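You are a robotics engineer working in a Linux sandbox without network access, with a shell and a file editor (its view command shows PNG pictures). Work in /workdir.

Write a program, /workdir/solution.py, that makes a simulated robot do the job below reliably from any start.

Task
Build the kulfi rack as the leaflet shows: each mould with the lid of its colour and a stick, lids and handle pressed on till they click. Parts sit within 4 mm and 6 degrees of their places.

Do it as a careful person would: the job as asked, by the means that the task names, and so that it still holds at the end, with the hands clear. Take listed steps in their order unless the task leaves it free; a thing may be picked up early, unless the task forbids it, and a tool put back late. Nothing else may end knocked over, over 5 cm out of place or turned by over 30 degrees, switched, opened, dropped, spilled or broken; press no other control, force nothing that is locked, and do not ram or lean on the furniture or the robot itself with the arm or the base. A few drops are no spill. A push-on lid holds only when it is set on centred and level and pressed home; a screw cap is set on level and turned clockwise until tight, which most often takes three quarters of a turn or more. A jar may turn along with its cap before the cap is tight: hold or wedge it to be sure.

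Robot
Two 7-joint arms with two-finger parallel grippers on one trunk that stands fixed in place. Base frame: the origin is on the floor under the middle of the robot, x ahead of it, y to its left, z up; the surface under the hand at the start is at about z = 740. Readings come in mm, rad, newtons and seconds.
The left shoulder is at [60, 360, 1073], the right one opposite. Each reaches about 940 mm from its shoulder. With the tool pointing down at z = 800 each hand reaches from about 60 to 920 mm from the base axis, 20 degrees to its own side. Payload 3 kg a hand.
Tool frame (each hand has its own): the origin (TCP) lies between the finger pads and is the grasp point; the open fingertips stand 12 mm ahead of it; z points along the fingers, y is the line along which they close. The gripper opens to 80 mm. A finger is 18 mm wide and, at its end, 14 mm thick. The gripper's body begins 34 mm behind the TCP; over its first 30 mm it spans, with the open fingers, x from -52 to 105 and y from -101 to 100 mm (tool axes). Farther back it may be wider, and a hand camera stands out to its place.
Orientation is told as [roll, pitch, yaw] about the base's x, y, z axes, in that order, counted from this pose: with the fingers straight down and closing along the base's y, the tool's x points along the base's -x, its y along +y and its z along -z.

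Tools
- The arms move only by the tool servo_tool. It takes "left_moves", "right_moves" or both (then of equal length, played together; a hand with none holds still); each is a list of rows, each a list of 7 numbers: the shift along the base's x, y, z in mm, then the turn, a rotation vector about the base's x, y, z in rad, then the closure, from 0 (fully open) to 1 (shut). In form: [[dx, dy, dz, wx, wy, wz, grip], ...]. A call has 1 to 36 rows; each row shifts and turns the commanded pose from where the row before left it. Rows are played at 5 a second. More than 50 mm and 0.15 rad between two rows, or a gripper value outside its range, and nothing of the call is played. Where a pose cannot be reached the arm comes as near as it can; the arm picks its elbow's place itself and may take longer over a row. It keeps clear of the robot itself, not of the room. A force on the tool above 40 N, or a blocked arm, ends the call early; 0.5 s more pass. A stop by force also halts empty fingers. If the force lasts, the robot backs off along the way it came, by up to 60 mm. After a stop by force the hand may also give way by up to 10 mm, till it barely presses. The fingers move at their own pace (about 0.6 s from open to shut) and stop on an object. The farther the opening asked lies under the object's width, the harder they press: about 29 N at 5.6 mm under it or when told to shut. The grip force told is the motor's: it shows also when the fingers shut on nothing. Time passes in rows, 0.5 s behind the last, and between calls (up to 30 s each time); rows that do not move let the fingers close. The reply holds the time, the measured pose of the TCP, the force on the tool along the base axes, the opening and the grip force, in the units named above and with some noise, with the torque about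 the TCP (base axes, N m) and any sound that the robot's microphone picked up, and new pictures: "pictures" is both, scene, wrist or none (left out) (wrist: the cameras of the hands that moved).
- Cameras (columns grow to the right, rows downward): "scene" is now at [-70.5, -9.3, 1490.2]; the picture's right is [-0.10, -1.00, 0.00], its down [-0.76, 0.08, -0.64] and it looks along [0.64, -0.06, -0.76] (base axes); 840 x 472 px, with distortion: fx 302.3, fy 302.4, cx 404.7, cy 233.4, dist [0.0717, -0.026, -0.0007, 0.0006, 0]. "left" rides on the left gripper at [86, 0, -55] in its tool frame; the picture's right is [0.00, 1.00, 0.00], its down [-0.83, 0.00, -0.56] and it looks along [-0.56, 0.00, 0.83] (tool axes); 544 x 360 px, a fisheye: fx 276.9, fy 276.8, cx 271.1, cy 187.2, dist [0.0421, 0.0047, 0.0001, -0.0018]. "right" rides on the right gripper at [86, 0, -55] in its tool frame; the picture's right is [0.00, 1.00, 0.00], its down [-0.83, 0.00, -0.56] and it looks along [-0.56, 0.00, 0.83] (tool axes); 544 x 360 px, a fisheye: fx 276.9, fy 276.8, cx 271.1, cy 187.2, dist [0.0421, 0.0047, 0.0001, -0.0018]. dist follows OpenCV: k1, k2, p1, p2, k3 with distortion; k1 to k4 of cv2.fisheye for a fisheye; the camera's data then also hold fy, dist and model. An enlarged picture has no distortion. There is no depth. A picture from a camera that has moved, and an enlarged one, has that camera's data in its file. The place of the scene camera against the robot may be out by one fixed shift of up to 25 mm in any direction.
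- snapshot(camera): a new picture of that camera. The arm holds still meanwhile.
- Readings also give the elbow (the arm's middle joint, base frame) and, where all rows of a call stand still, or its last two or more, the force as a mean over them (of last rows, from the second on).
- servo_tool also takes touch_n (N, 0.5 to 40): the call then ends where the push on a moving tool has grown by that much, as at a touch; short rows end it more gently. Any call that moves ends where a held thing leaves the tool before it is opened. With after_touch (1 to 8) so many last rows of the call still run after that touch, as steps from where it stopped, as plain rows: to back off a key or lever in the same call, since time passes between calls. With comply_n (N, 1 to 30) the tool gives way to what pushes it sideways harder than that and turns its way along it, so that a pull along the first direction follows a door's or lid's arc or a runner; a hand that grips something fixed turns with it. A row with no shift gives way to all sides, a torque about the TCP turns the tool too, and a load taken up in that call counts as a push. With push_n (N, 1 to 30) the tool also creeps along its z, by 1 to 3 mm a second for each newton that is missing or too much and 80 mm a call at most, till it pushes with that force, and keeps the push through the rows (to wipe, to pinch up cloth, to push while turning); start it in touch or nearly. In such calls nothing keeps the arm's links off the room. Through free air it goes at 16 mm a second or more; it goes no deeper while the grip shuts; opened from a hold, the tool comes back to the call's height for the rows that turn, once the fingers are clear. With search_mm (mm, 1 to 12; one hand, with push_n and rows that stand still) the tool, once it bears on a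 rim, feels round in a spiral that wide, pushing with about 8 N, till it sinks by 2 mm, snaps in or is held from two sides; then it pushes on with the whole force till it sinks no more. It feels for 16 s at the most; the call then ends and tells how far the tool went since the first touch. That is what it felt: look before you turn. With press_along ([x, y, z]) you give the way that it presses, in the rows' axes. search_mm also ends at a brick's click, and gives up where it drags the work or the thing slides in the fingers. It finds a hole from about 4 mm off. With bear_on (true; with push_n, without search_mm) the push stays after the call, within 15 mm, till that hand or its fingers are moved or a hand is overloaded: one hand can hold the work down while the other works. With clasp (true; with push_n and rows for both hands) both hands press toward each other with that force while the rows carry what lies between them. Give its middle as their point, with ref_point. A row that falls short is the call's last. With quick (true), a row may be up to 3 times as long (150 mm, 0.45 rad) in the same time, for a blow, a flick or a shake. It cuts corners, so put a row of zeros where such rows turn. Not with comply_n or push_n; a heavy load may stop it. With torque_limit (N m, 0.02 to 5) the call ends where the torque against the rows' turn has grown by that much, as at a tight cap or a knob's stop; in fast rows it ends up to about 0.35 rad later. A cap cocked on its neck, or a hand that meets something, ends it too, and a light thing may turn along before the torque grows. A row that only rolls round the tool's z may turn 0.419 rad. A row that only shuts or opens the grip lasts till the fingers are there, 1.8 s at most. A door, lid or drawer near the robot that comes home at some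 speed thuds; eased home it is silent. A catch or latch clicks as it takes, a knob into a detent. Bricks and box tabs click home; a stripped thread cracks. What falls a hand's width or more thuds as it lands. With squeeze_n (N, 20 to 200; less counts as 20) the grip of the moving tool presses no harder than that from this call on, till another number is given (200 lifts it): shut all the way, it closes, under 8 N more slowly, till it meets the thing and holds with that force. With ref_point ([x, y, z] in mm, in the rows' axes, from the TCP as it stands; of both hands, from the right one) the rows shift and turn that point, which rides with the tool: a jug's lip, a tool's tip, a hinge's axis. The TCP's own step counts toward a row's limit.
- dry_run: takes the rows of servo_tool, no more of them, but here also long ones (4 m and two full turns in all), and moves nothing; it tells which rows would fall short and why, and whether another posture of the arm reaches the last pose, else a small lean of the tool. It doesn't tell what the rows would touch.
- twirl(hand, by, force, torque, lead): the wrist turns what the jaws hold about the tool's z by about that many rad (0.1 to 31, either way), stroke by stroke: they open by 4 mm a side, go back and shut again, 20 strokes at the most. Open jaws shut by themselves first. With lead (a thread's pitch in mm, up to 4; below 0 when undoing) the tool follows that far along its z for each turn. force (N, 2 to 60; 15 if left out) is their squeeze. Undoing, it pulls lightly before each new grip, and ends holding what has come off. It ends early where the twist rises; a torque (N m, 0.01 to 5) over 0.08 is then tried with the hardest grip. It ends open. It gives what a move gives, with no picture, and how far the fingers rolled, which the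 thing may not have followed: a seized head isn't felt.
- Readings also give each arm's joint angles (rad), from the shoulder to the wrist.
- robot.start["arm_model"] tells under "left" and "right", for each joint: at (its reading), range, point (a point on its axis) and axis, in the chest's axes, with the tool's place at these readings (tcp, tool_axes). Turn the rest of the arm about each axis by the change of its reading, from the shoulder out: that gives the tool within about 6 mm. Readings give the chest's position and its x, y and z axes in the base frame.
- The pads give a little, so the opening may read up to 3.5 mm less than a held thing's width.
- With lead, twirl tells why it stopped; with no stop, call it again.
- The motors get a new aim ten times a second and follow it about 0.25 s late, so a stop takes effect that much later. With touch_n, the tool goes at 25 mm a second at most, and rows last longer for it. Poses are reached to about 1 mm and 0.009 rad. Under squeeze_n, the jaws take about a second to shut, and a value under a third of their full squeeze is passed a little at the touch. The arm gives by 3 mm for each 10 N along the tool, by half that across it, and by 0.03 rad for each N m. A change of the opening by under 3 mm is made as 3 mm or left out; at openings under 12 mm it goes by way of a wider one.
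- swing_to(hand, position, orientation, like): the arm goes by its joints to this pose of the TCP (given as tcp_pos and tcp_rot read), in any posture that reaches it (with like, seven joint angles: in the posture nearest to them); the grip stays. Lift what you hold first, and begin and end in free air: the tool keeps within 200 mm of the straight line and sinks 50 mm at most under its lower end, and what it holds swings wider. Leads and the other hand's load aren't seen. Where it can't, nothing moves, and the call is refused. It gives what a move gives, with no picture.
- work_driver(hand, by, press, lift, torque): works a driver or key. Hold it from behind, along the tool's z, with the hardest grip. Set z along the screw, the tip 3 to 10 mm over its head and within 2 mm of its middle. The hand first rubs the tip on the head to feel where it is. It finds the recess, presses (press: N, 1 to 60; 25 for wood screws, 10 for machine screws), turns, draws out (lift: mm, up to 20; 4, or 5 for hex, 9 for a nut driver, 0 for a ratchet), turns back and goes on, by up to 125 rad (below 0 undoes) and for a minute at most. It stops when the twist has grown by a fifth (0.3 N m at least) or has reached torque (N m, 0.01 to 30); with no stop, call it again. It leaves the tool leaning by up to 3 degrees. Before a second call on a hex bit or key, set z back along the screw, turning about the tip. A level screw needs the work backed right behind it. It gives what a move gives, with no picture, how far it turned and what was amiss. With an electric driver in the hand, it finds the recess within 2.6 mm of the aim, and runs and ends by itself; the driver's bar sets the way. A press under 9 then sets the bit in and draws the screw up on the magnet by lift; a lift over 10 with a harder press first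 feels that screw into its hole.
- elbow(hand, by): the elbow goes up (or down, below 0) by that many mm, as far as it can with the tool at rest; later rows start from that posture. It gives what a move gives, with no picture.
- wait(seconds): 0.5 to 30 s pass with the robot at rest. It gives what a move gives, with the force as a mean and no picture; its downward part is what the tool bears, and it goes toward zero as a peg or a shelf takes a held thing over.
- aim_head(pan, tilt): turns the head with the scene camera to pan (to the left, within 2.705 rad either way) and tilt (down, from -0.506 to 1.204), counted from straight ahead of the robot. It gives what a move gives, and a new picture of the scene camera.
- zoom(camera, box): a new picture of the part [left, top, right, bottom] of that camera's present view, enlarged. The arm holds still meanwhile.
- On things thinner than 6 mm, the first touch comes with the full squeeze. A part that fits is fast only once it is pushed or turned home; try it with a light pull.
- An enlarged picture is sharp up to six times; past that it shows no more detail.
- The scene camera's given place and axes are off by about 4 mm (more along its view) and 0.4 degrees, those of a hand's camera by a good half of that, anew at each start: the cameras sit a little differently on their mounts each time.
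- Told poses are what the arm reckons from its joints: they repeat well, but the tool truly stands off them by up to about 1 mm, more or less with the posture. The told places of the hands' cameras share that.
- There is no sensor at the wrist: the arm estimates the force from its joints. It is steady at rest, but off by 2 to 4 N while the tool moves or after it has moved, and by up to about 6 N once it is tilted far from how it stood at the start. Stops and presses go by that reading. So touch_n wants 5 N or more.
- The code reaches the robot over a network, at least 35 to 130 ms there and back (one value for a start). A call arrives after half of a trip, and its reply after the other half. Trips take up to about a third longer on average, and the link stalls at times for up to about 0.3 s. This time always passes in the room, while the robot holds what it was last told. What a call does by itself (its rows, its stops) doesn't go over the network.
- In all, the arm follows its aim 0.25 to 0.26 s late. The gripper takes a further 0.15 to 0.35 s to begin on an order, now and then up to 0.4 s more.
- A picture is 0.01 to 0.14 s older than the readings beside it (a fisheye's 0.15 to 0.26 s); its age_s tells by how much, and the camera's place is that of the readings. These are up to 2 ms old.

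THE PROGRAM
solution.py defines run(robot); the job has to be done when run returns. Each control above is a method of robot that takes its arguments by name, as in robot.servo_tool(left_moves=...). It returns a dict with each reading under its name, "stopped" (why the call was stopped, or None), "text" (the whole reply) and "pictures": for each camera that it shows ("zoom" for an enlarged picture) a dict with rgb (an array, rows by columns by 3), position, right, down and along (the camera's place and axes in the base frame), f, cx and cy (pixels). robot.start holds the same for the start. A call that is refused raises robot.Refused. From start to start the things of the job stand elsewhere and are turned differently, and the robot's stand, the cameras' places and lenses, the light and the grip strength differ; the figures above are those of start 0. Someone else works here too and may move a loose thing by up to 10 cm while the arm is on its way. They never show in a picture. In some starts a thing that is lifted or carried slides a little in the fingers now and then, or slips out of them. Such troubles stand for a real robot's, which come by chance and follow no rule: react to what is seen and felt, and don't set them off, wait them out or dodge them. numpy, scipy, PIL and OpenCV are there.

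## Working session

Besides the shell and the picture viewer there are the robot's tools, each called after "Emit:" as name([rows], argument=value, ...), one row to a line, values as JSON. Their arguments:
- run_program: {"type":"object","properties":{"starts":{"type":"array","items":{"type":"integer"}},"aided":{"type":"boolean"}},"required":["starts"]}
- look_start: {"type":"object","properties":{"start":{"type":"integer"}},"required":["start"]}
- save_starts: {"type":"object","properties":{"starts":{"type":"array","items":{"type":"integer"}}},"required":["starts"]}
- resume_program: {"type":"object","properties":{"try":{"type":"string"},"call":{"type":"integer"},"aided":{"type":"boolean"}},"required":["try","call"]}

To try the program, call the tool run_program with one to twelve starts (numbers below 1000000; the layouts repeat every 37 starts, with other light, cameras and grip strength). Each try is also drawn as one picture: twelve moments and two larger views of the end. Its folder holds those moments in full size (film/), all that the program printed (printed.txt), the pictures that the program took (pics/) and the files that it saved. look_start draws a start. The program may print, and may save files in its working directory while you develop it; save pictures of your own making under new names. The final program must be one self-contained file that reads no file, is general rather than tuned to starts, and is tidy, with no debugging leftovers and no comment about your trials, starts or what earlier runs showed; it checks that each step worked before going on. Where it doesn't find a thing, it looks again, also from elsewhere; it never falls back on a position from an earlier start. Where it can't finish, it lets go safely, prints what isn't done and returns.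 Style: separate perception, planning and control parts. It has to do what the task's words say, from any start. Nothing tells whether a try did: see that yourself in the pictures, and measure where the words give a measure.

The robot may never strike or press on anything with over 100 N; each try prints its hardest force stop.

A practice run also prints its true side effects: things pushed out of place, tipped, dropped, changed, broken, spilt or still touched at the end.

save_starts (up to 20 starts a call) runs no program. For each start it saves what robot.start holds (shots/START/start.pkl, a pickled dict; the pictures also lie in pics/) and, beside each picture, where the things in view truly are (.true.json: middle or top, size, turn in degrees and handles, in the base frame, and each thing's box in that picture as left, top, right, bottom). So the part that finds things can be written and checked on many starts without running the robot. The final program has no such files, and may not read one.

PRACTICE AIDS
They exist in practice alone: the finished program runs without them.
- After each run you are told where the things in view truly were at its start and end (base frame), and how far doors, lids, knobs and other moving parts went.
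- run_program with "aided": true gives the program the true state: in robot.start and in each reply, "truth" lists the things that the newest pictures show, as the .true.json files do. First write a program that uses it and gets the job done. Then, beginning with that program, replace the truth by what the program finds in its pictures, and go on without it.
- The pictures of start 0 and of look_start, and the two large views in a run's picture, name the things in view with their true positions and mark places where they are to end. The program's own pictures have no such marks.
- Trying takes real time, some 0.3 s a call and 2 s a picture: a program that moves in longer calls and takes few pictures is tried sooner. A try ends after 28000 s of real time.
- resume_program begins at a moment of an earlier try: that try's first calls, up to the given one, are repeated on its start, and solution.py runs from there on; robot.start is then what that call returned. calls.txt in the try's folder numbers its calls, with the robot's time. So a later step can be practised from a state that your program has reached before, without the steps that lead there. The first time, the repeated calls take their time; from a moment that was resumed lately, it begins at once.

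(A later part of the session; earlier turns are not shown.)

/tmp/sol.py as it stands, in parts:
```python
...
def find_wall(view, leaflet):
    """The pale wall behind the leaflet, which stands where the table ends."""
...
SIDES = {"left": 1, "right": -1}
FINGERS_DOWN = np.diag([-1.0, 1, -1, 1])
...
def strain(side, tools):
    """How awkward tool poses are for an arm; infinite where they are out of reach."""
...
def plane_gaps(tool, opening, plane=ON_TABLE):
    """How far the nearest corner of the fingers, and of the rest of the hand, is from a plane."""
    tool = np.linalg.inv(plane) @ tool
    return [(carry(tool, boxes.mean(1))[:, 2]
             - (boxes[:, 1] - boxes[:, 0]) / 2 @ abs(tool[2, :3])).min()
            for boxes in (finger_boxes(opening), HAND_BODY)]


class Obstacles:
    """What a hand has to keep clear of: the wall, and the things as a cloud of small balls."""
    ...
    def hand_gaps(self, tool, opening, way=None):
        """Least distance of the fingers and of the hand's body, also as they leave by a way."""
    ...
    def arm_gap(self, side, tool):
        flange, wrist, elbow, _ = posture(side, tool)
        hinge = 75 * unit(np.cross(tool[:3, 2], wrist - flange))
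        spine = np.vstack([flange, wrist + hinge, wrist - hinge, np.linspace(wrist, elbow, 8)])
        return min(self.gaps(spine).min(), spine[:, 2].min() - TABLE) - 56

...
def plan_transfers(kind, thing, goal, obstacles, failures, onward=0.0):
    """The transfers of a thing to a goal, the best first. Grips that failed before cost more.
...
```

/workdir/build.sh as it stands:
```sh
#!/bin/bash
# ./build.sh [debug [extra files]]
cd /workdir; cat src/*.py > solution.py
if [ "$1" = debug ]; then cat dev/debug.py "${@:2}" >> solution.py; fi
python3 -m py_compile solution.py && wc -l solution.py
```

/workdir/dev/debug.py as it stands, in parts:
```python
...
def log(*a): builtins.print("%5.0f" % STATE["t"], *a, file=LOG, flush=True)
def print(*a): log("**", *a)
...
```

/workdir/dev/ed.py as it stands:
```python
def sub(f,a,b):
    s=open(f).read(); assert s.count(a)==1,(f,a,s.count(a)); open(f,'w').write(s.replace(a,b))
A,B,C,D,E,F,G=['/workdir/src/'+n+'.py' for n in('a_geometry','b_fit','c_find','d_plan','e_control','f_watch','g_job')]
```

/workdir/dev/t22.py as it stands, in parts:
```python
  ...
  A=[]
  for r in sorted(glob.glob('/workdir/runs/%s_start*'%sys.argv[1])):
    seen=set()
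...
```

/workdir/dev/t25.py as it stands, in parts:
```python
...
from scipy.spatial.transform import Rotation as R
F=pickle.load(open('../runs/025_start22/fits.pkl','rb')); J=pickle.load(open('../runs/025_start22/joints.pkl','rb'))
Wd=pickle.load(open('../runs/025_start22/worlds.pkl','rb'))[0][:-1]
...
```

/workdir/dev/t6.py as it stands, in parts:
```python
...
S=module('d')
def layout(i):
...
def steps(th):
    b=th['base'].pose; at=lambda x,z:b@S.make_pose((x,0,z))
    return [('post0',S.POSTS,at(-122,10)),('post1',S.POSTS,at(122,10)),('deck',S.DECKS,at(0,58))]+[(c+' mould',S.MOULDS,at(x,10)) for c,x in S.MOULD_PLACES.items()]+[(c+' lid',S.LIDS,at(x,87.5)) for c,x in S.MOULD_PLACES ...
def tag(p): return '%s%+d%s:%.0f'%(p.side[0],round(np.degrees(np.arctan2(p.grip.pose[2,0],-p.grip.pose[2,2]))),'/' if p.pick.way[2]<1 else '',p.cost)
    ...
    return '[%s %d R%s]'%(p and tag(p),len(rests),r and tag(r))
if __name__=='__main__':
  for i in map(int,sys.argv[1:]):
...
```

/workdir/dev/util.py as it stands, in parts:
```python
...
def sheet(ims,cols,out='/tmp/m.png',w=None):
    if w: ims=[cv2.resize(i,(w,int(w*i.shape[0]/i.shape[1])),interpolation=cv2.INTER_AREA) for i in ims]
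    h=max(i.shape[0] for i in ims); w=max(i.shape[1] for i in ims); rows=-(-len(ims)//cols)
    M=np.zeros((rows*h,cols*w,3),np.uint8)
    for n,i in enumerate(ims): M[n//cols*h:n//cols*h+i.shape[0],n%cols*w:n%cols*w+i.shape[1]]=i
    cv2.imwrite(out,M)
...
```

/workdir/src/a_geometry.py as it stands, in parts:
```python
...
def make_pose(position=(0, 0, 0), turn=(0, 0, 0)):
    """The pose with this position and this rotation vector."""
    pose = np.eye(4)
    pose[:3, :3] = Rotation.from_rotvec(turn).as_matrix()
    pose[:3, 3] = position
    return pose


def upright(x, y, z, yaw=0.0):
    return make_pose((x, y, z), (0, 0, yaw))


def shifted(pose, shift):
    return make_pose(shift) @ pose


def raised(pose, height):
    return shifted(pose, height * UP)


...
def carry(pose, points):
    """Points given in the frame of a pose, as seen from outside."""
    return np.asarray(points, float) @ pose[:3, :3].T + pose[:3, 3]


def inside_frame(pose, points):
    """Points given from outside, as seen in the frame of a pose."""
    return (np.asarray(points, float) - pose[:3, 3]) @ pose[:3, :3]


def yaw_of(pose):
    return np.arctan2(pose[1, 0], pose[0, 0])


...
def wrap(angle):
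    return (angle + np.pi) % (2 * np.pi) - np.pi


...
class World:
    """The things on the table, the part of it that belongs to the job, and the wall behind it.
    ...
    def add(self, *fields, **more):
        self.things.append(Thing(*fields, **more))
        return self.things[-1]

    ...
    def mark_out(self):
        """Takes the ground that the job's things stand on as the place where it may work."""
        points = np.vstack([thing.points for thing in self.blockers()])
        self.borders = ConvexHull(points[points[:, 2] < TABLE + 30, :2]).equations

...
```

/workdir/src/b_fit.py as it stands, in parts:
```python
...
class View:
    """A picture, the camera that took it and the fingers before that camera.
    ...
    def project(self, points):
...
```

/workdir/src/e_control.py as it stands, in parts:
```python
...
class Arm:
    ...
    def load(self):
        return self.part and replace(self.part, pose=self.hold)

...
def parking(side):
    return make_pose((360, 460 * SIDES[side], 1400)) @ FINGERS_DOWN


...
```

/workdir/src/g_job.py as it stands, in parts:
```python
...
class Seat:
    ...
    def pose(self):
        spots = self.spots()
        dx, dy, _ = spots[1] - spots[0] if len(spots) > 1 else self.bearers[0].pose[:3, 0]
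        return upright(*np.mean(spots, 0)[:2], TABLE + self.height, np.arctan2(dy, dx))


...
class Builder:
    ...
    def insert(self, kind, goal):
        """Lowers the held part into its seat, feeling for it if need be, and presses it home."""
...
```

```bash
cd /workdir/dev; cat > t27.py <<'E'
from t6 import *
for i in range(37):
    try: W,th=layout(i)
    except KeyError: continue
    L=th['leaflet'].pose
    for n,t in th.items():
        if n.endswith('lid'):
            p=S.inside_frame(L,t.pose[:3,3])
            if p[1]>0: print(i,n,p[:2], 'holder',S.inside_frame(L,th['holder'].pose[:3,3])[:2] if 'holder' in th else None, 'hyaw %.0f'%np.degrees(S.wrap(S.yaw_of(th['holder'].pose)-S.yaw_of(L))) if 'holder' in th else '', t.pose[:2,3])
    if sum(n.endswith('lid') for n in th)<4: print(i,'lid hidden')
E
python3 t27.py; ls ../runs/024_start35/pics | head -12; grep "CAL\|review\|sight.*lid" ../runs/024_start35/log.txt ../runs/024_start13/log.txt | cut -c1-170
```

```text
1 green lid [348.43  22.94] holder [ 318.21 -103.51] hyaw -2 [ 580. -303.]
3 pink lid [351.87  28.07] holder [ 332.98 -114.79] hyaw 32 [ 548. -390.]
4 orange lid [284.91  98.21] holder [ 428.37 -116.58] hyaw 6 [ 747. -359.]
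4 green lid [438.73  37.64] holder [ 428.37 -116.58] hyaw 6 [ 595. -424.]
6 purple lid [272.57  66.86] holder [300.46 -98.55] hyaw 6 [ 591. -350.]
8 pink lid [337.4   71.26] holder [295.   -91.29] hyaw -1 [ 586. -436.]
9 purple lid [249.81  77.36] holder [ 289.71 -102.45] hyaw 13 [ 682. -273.]
11 purple lid [330.35  41.16] holder [321.02 -92.47] hyaw -1 [ 660. -248.]
12 purple lid [284.79  18.32] holder [ 320.31 -106.49] hyaw -6 [ 624. -313.]
13 pink lid [276.99 145.02] holder [316.87 -50.6 ] hyaw -3 [ 762. -226.]
15 pink lid [394.55  41.04] holder [340.54 -85.96] hyaw 5 [ 550. -353.]
17 orange lid [293.89 106.08] holder [349.54 -57.55] hyaw 0 [ 639. -305.]
22 pink lid [319.34 129.91] holder [279.27 -85.23] hyaw -5 [ 600. -497.]
23 green lid [294.16 108.65] holder [300.82 -89.86] hyaw -1 [ 760. -148.]
24 purple lid [295.45  19.94] holder [324.89 -91.42] hyaw -5 [ 595. -346.]
27 pink lid [364.05 119.68] holder [323.94 -82.54] hyaw 7 [ 673. -319.]
27 purple lid [253.73  53.13] holder [323.94 -82.54] hyaw 7 [ 708. -195.]
28 pink lid [287.87  85.8 ] holder [ 295.44 -138.73] hyaw -19 [ 794. -198.]
28 purple lid [306.52   1.72] holder [ 295.44 -138.73] hyaw -19 [ 710. -217.]
33 pink lid [305.28  93.  ] holder [356.34 -64.48] hyaw -2 [ 866. -156.]
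35 orange lid [268.45 116.08] holder [268.41 -98.91] hyaw 5 [761.  73.]
36 pink lid [299.27  28.45] holder [304.73 -85.1 ] hyaw -1 [ 629. -276.]
000_left.json
000_left.png
000_right.json
000_right.png
000_scene.json
000_scene.png
009_scene.json
009_scene.png
010_zoom.json
010_zoom.png
011_zoom.json
011_zoom.png
../runs/024_start35/log.txt:   80 CAL right [ 1.  -2.1  1.4] [ 0.  0. -0.] head [ 0.4 -6.8  1.8]
../runs/024_start35/log.txt:  126 CAL left [0.6 0.4 0.1] [-0.1  0.  -0. ] head [ 0.1 -7.3  1.8]
../runs/024_start35/log.txt:  143  fit90 sight purple lid q0.84 d [-0.7  1.1  0.1] lean 0.0 dyaw 0.0 ERR [-0.5 -0.6  0.6] tilt 0
../runs/024_start35/log.txt:  143  fit91 sight pink lid q0.89 d [-1.2  1.9  0. ] lean 0.0 dyaw 0.0 ERR [-0.4 -0.   0.6] tilt 0
../runs/024_start35/log.txt:  143  fit92 sight green lid q0.81 d [-0.3  1.3  0.1] lean 0.0 dyaw 0.0 ERR [-0.1 -0.5  0.6] tilt 0
../runs/024_start35/log.txt:  150  fit94 sight orange lid q0.91 d [-4.1  1.8  0.1] lean 0.1 dyaw 0.0 ERR [0.  0.1 0.5] tilt 0
../runs/024_start13/log.txt:   78 CAL left [0.2 2.1 0.6] [-0.  -0.2 -0.1] head [  4.7   7.  -12. ]
../runs/024_start13/log.txt:  114 CAL right [ 0.5 -1.4 -3.8] [0.1 0.1 0. ] head [  4.9   6.3 -12. ]
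../runs/024_start13/log.txt:  114  fit74 sight purple lid q0.91 d [-0.6 -0.4  0.1] lean 0.0 dyaw 0.0 ERR [-0.7 -1.2  0.6] tilt 0
../runs/024_start13/log.txt:  122  fit75 sight green lid q0.86 d [0.6 0.7 0.1] lean 0.0 dyaw 0.0 ERR [0.2 0.1 0.5] tilt 0
../runs/024_start13/log.txt:  122  fit76 sight orange lid q0.94 d [0.3 0.5 0.1] lean 0.0 dyaw 0.0 ERR [-0.1 -0.6  0.6] tilt 0
../runs/024_start13/log.txt:  133  fit78 sight pink lid q0.97 d [-1.9  1.4  0. ] lean 0.1 dyaw -0.0 ERR [-0.  -0.9  0.5] tilt 0
```

```bash
cd /workdir/dev; cat > t28.py <<'E'
from t6 import *
import pickle,re,os
S2=S
ims=[]
for r in sys.argv[1:]:
    d='/workdir/runs/'+r; F=pickle.load(open(d+'/fits.pkl','rb'))
    cal=[l for l in open(d+'/log.txt') if ' CAL ' in l][-1]; sh=np.array(cal.split('head [')[1].split(']')[0].split(),float)
    P={}
    for f in F[:100]:
        for n,p in f['others']: P[n]=p
        if len(P)>10 and f['name']=='post': break
    zs=sorted(glob.glob(d+'/pics/0[01]*_zoom.png'))[:3]
    v=S.View(load(zs[2])); v.pose=S.shifted(v.told,sh); L=P['leaflet']; wall=S.find_wall(v,L)
    out=[r,'wall %.0f'%S.inside_frame(L,wall[:3,3])[1]]
    for n,p in P.items():
        if n.endswith('lid') and S.inside_frame(wall,p[:3,3])[2]<125: out+=[n,'%.0f'%S.inside_frame(wall,p[:3,3])[2],S.inside_frame(L,p[:3,3])[:2].round()]
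    print(*out)
    ys,xs=np.meshgrid(np.arange(280,-150,-1.2),np.arange(120,480,1.2),indexing='ij')
    Q=S.carry(L,np.stack([xs,ys,xs*0],-1)); uv=v.project(Q).astype(np.float32)
    im=cv2.remap(v.rgb[:,:,::-1].astype(np.uint8).copy(),uv,None,cv2.INTER_LINEAR)
    im[(abs(S.inside_frame(wall,Q)[...,2])<.7)&(xs//12%2==0)]=(0,0,255); im[(abs(ys)<.7)&(abs(xs)<210)]=(255,0,0)
    cv2.putText(im,r,(3,14),0,0.5,(0,0,255),1); ims.append(im)
sheet(ims,5)
E
python3 t28.py 024_start13 024_start35 025_start22 024_start17 025_start23 023_start33 024_start1 024_start2 024_start5 023_start4
```

```text
024_start13 wall 220 pink lid 81 [278. 139.]
024_start35 wall 190 orange lid 88 [273. 102.]
025_start22 wall 188 pink lid 74 [326. 114.]
024_start17 wall 224
025_start23 wall 186 green lid 89 [295.  97.]
023_start33 wall 216
024_start1 wall 178
024_start2 wall 246
024_start5 wall 204
023_start4 wall 204 orange lid 108 [286.  96.]
```

View /tmp/m.png

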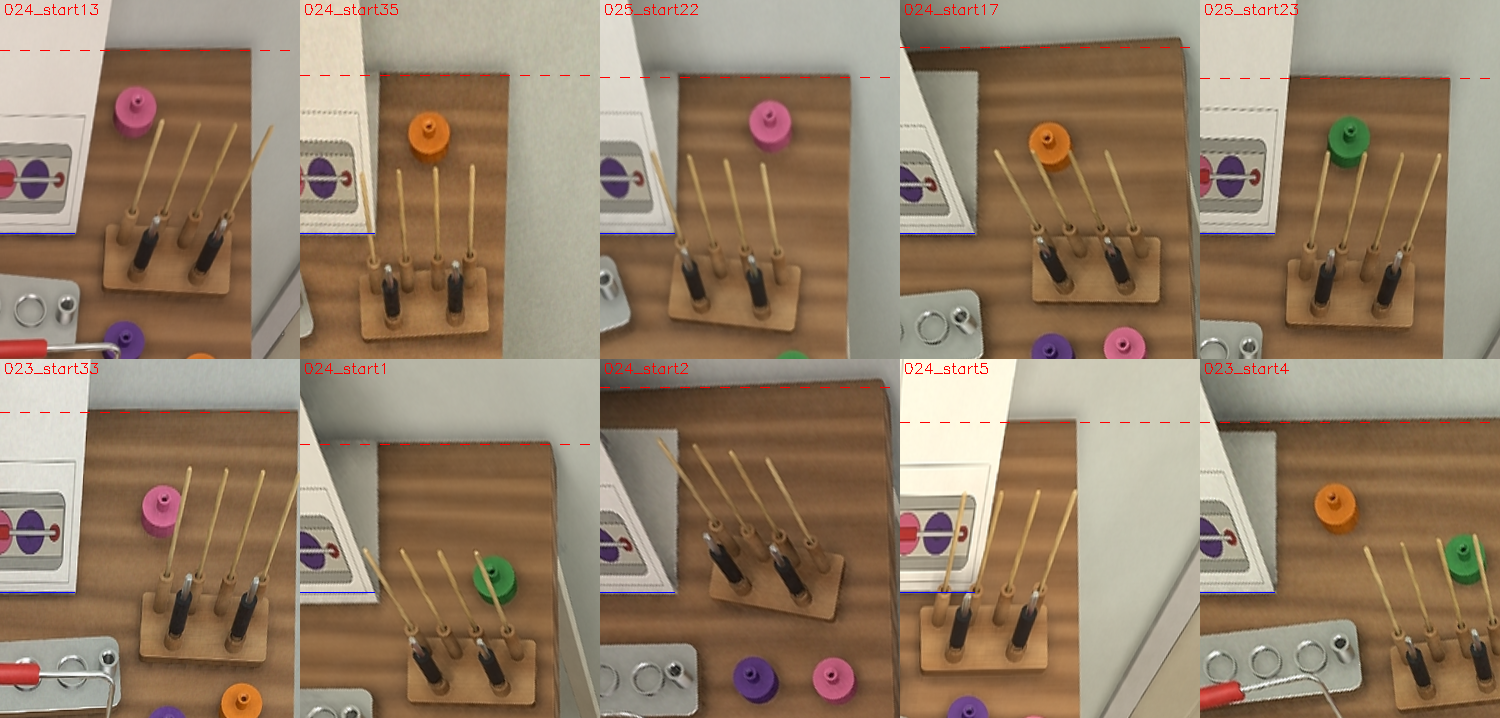

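```bash
cd /workdir/dev; cat > w.py <<'E'
# worlds rebuilt from the surveys of earlier runs
from t6 import *
import pickle,os
SH={'base':S.BASE,'post':S.POST,'deck':S.DECK,'mould':S.MOULD,'lid':S.LID,'stick':S.STICK,'tray':S.TRAY,'handle':S.HANDLE,'holder':S.HOLDER,'leaflet':S.LEAFLET}
def surveyed(r):
    d='/workdir/runs/'+r; F=pickle.load(open(d+'/fits.pkl','rb'))
    cal=[l for l in open(d+'/log.txt') if ' CAL ' in l][-1]; sh=np.array(cal.split('head [')[1].split(']')[0].split(),float)
    f=next(f for f in F if f['name']=='post'); P=list(f['others'])+[('post',f['before'])]
    zs=sorted(glob.glob(d+'/pics/0[01]*_zoom.png'))[:3]
    v=S.View(load(zs[2])); v.pose=S.shifted(v.told,sh)
    return P,S.find_wall(v,dict(P)['leaflet'])
def world(P,wall):
    W=S.World(); th={}
    for n,p in P:
        k=n.split()[-1]; name=k+str(sum(q.startswith(k) for q in th)) if k in('post','stick') else n
        th[name]=W.add(n,SH[k],p.copy(),n.split()[0] if k in('mould','lid') else '')
    W.add('prop',S.LEAFLET_PROP,th['leaflet'].pose); W.wall=wall; W.mark_out(); return W,th
def real(i): return world(*pickle.load(open('/workdir/dev/real.pkl','rb'))[i])
if __name__=='__main__':
    D={}
    for d in sorted(glob.glob('/workdir/runs/0[2-9][0-9]_start*')):
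        r=d.split('/')[-1]
        if r<'023': continue
        try:
            P,wall=surveyed(r)
            if len(P)==20: D[int(r.split('start')[1])%37]=P,wall
        except Exception as e: print(r,repr(e))
    pickle.dump(D,open('real.pkl','wb')); print(sorted(D))
E
python3 w.py; cat > t29.py <<'E'
from w import *
for i in map(int,sys.argv[1:]):
    W,th=real(i); out=[]
    for n,kind,goal in steps(th):
        if n.endswith('lid') and S.inside_frame(th['leaflet'].pose,th[n].middle)[1]>0:
            p=next(S.plan_transfers(kind,th[n],goal,S.Obstacles(W,th[n]),Counter()),None); out.append((n,p and tag(p)))
        th[n].pose=goal
    print(i,out)
E
python3 t29.py 13 35 22 23 17 33 4
```

```text
[0, 1, 2, 3, 4, 5, 6, 7, 8, 9, 10, 11, 12, 13, 14, 15, 16, 17, 19, 20, 21, 22, 23, 24, 25, 26, 33, 35, 36]
13 [('pink lid', None)]
35 [('orange lid', None)]
22 [('pink lid', 'r-7:6')]
23 [('green lid', 'r-14:17')]
17 [('orange lid', 'r-14:3')]
33 [('pink lid', 'r-14:33')]
4 [('orange lid', 'r-7:2'), ('green lid', 'r-7:2')]
```

```bash
cd /workdir/dev; cat > t30.py <<'E'
from w import *
for i,name in ((13,'pink lid'),(35,'orange lid')):
    W,th=real(i)
    for n,kind,goal in steps(th):
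        if n.endswith('lid'): break
        th[n].pose=goal
    t=th[name]; obs=S.Obstacles(W,t); res=[]
    for pitch in range(-42,43,7):
      for roll in (-15,0,15):
        for off in (-13,0,13):
          for spin in np.arange(0,360,7.5):
            T=S.upright(*t.pose[:2,3],740+6,np.radians(spin))@S.make_pose(turn=(np.radians(roll),0,0))@S.make_pose(turn=(0,np.radians(pitch),0))@S.FINGERS_DOWN@S.make_pose((0,off,0))
            op=64 if not off else 80
            T=S.raised(T,max(0,1.5-S.plane_gaps(T,op)[0]))
            f,b=obs.hand_gaps(T,op,S.UP)
            if min(f,b)>-3 and S.plane_gaps(T,op)[1]>5:
                for side in S.SIDES: res.append((min(f,b),pitch,roll,off,spin,side,float(S.strain(side,T)),obs.arm_gap(side,T)))
    for cond in (lambda r:r[2]==0==r[3],lambda r:r[2]==0,lambda r:r[3]==0,lambda r:True):
        R=sorted([r for r in res if cond(r) and r[6]<60 and r[7]>0],reverse=True)[:4]; print(i,[('%.0f p%d r%d o%d s%.0f %s st%.0f a%.0f'%r) for r in R])
E
time python3 t30.py
```

```text
13 []
13 ['-3 p0 r0 o13 s135 right st0 a22', '-3 p-14 r0 o13 s60 right st0 a17']
13 ['1 p-28 r15 o0 s45 right st2 a7', '-1 p14 r15 o0 s322 right st1 a16', '-1 p7 r-15 o0 s128 right st0 a14', '-1 p7 r15 o0 s315 right st1 a33']
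13 ['8 p-14 r15 o-13 s30 right st1 a35', '8 p-21 r15 o-13 s30 right st1 a17', '6 p0 r-15 o13 s128 right st0 a20', '6 p-7 r15 o-13 s22 right st1 a22']
35 ['-1 p-21 r0 o0 s52 right st5 a10', '-2 p42 r0 o0 s248 right st7 a15', '-2 p42 r0 o0 s248 left st9 a7', '-3 p21 r0 o0 s240 left st2 a5']
35 ['8 p-21 r0 o13 s60 right st4 a14', '6 p-14 r0 o13 s60 right st7 a24', '6 p-14 r0 o13 s60 left st2 a14', '5 p42 r0 o-13 s255 right st7 a26']
35 ['8 p35 r-15 o0 s225 left st6 a5', '8 p42 r-15 o0 s232 left st10 a14', '5 p35 r-15 o0 s232 left st9 a21', '3 p-28 r15 o0 s45 right st4 a34']
35 ['15 p-28 r-15 o13 s75 right st2 a1', '14 p-21 r-15 o13 s75 right st2 a1', '14 p-28 r-15 o13 s82 right st2 a10', '13 p-21 r-15 o13 s82 right st2 a9']
real	0m9.852s
user	0m9.926s
sys	0m0.068s
```

```bash
cd /workdir; python3 - <<'E'
import sys; sys.path.insert(0,'dev')
from ed import *
sub(E,"return make_pose((360, 460 * SIDES[side], 1400)) @ FINGERS_DOWN","return make_pose((220, 630 * SIDES[side], 1400)) @ FINGERS_DOWN")
E
./build.sh debug
```

```text
2338 solution.py
```

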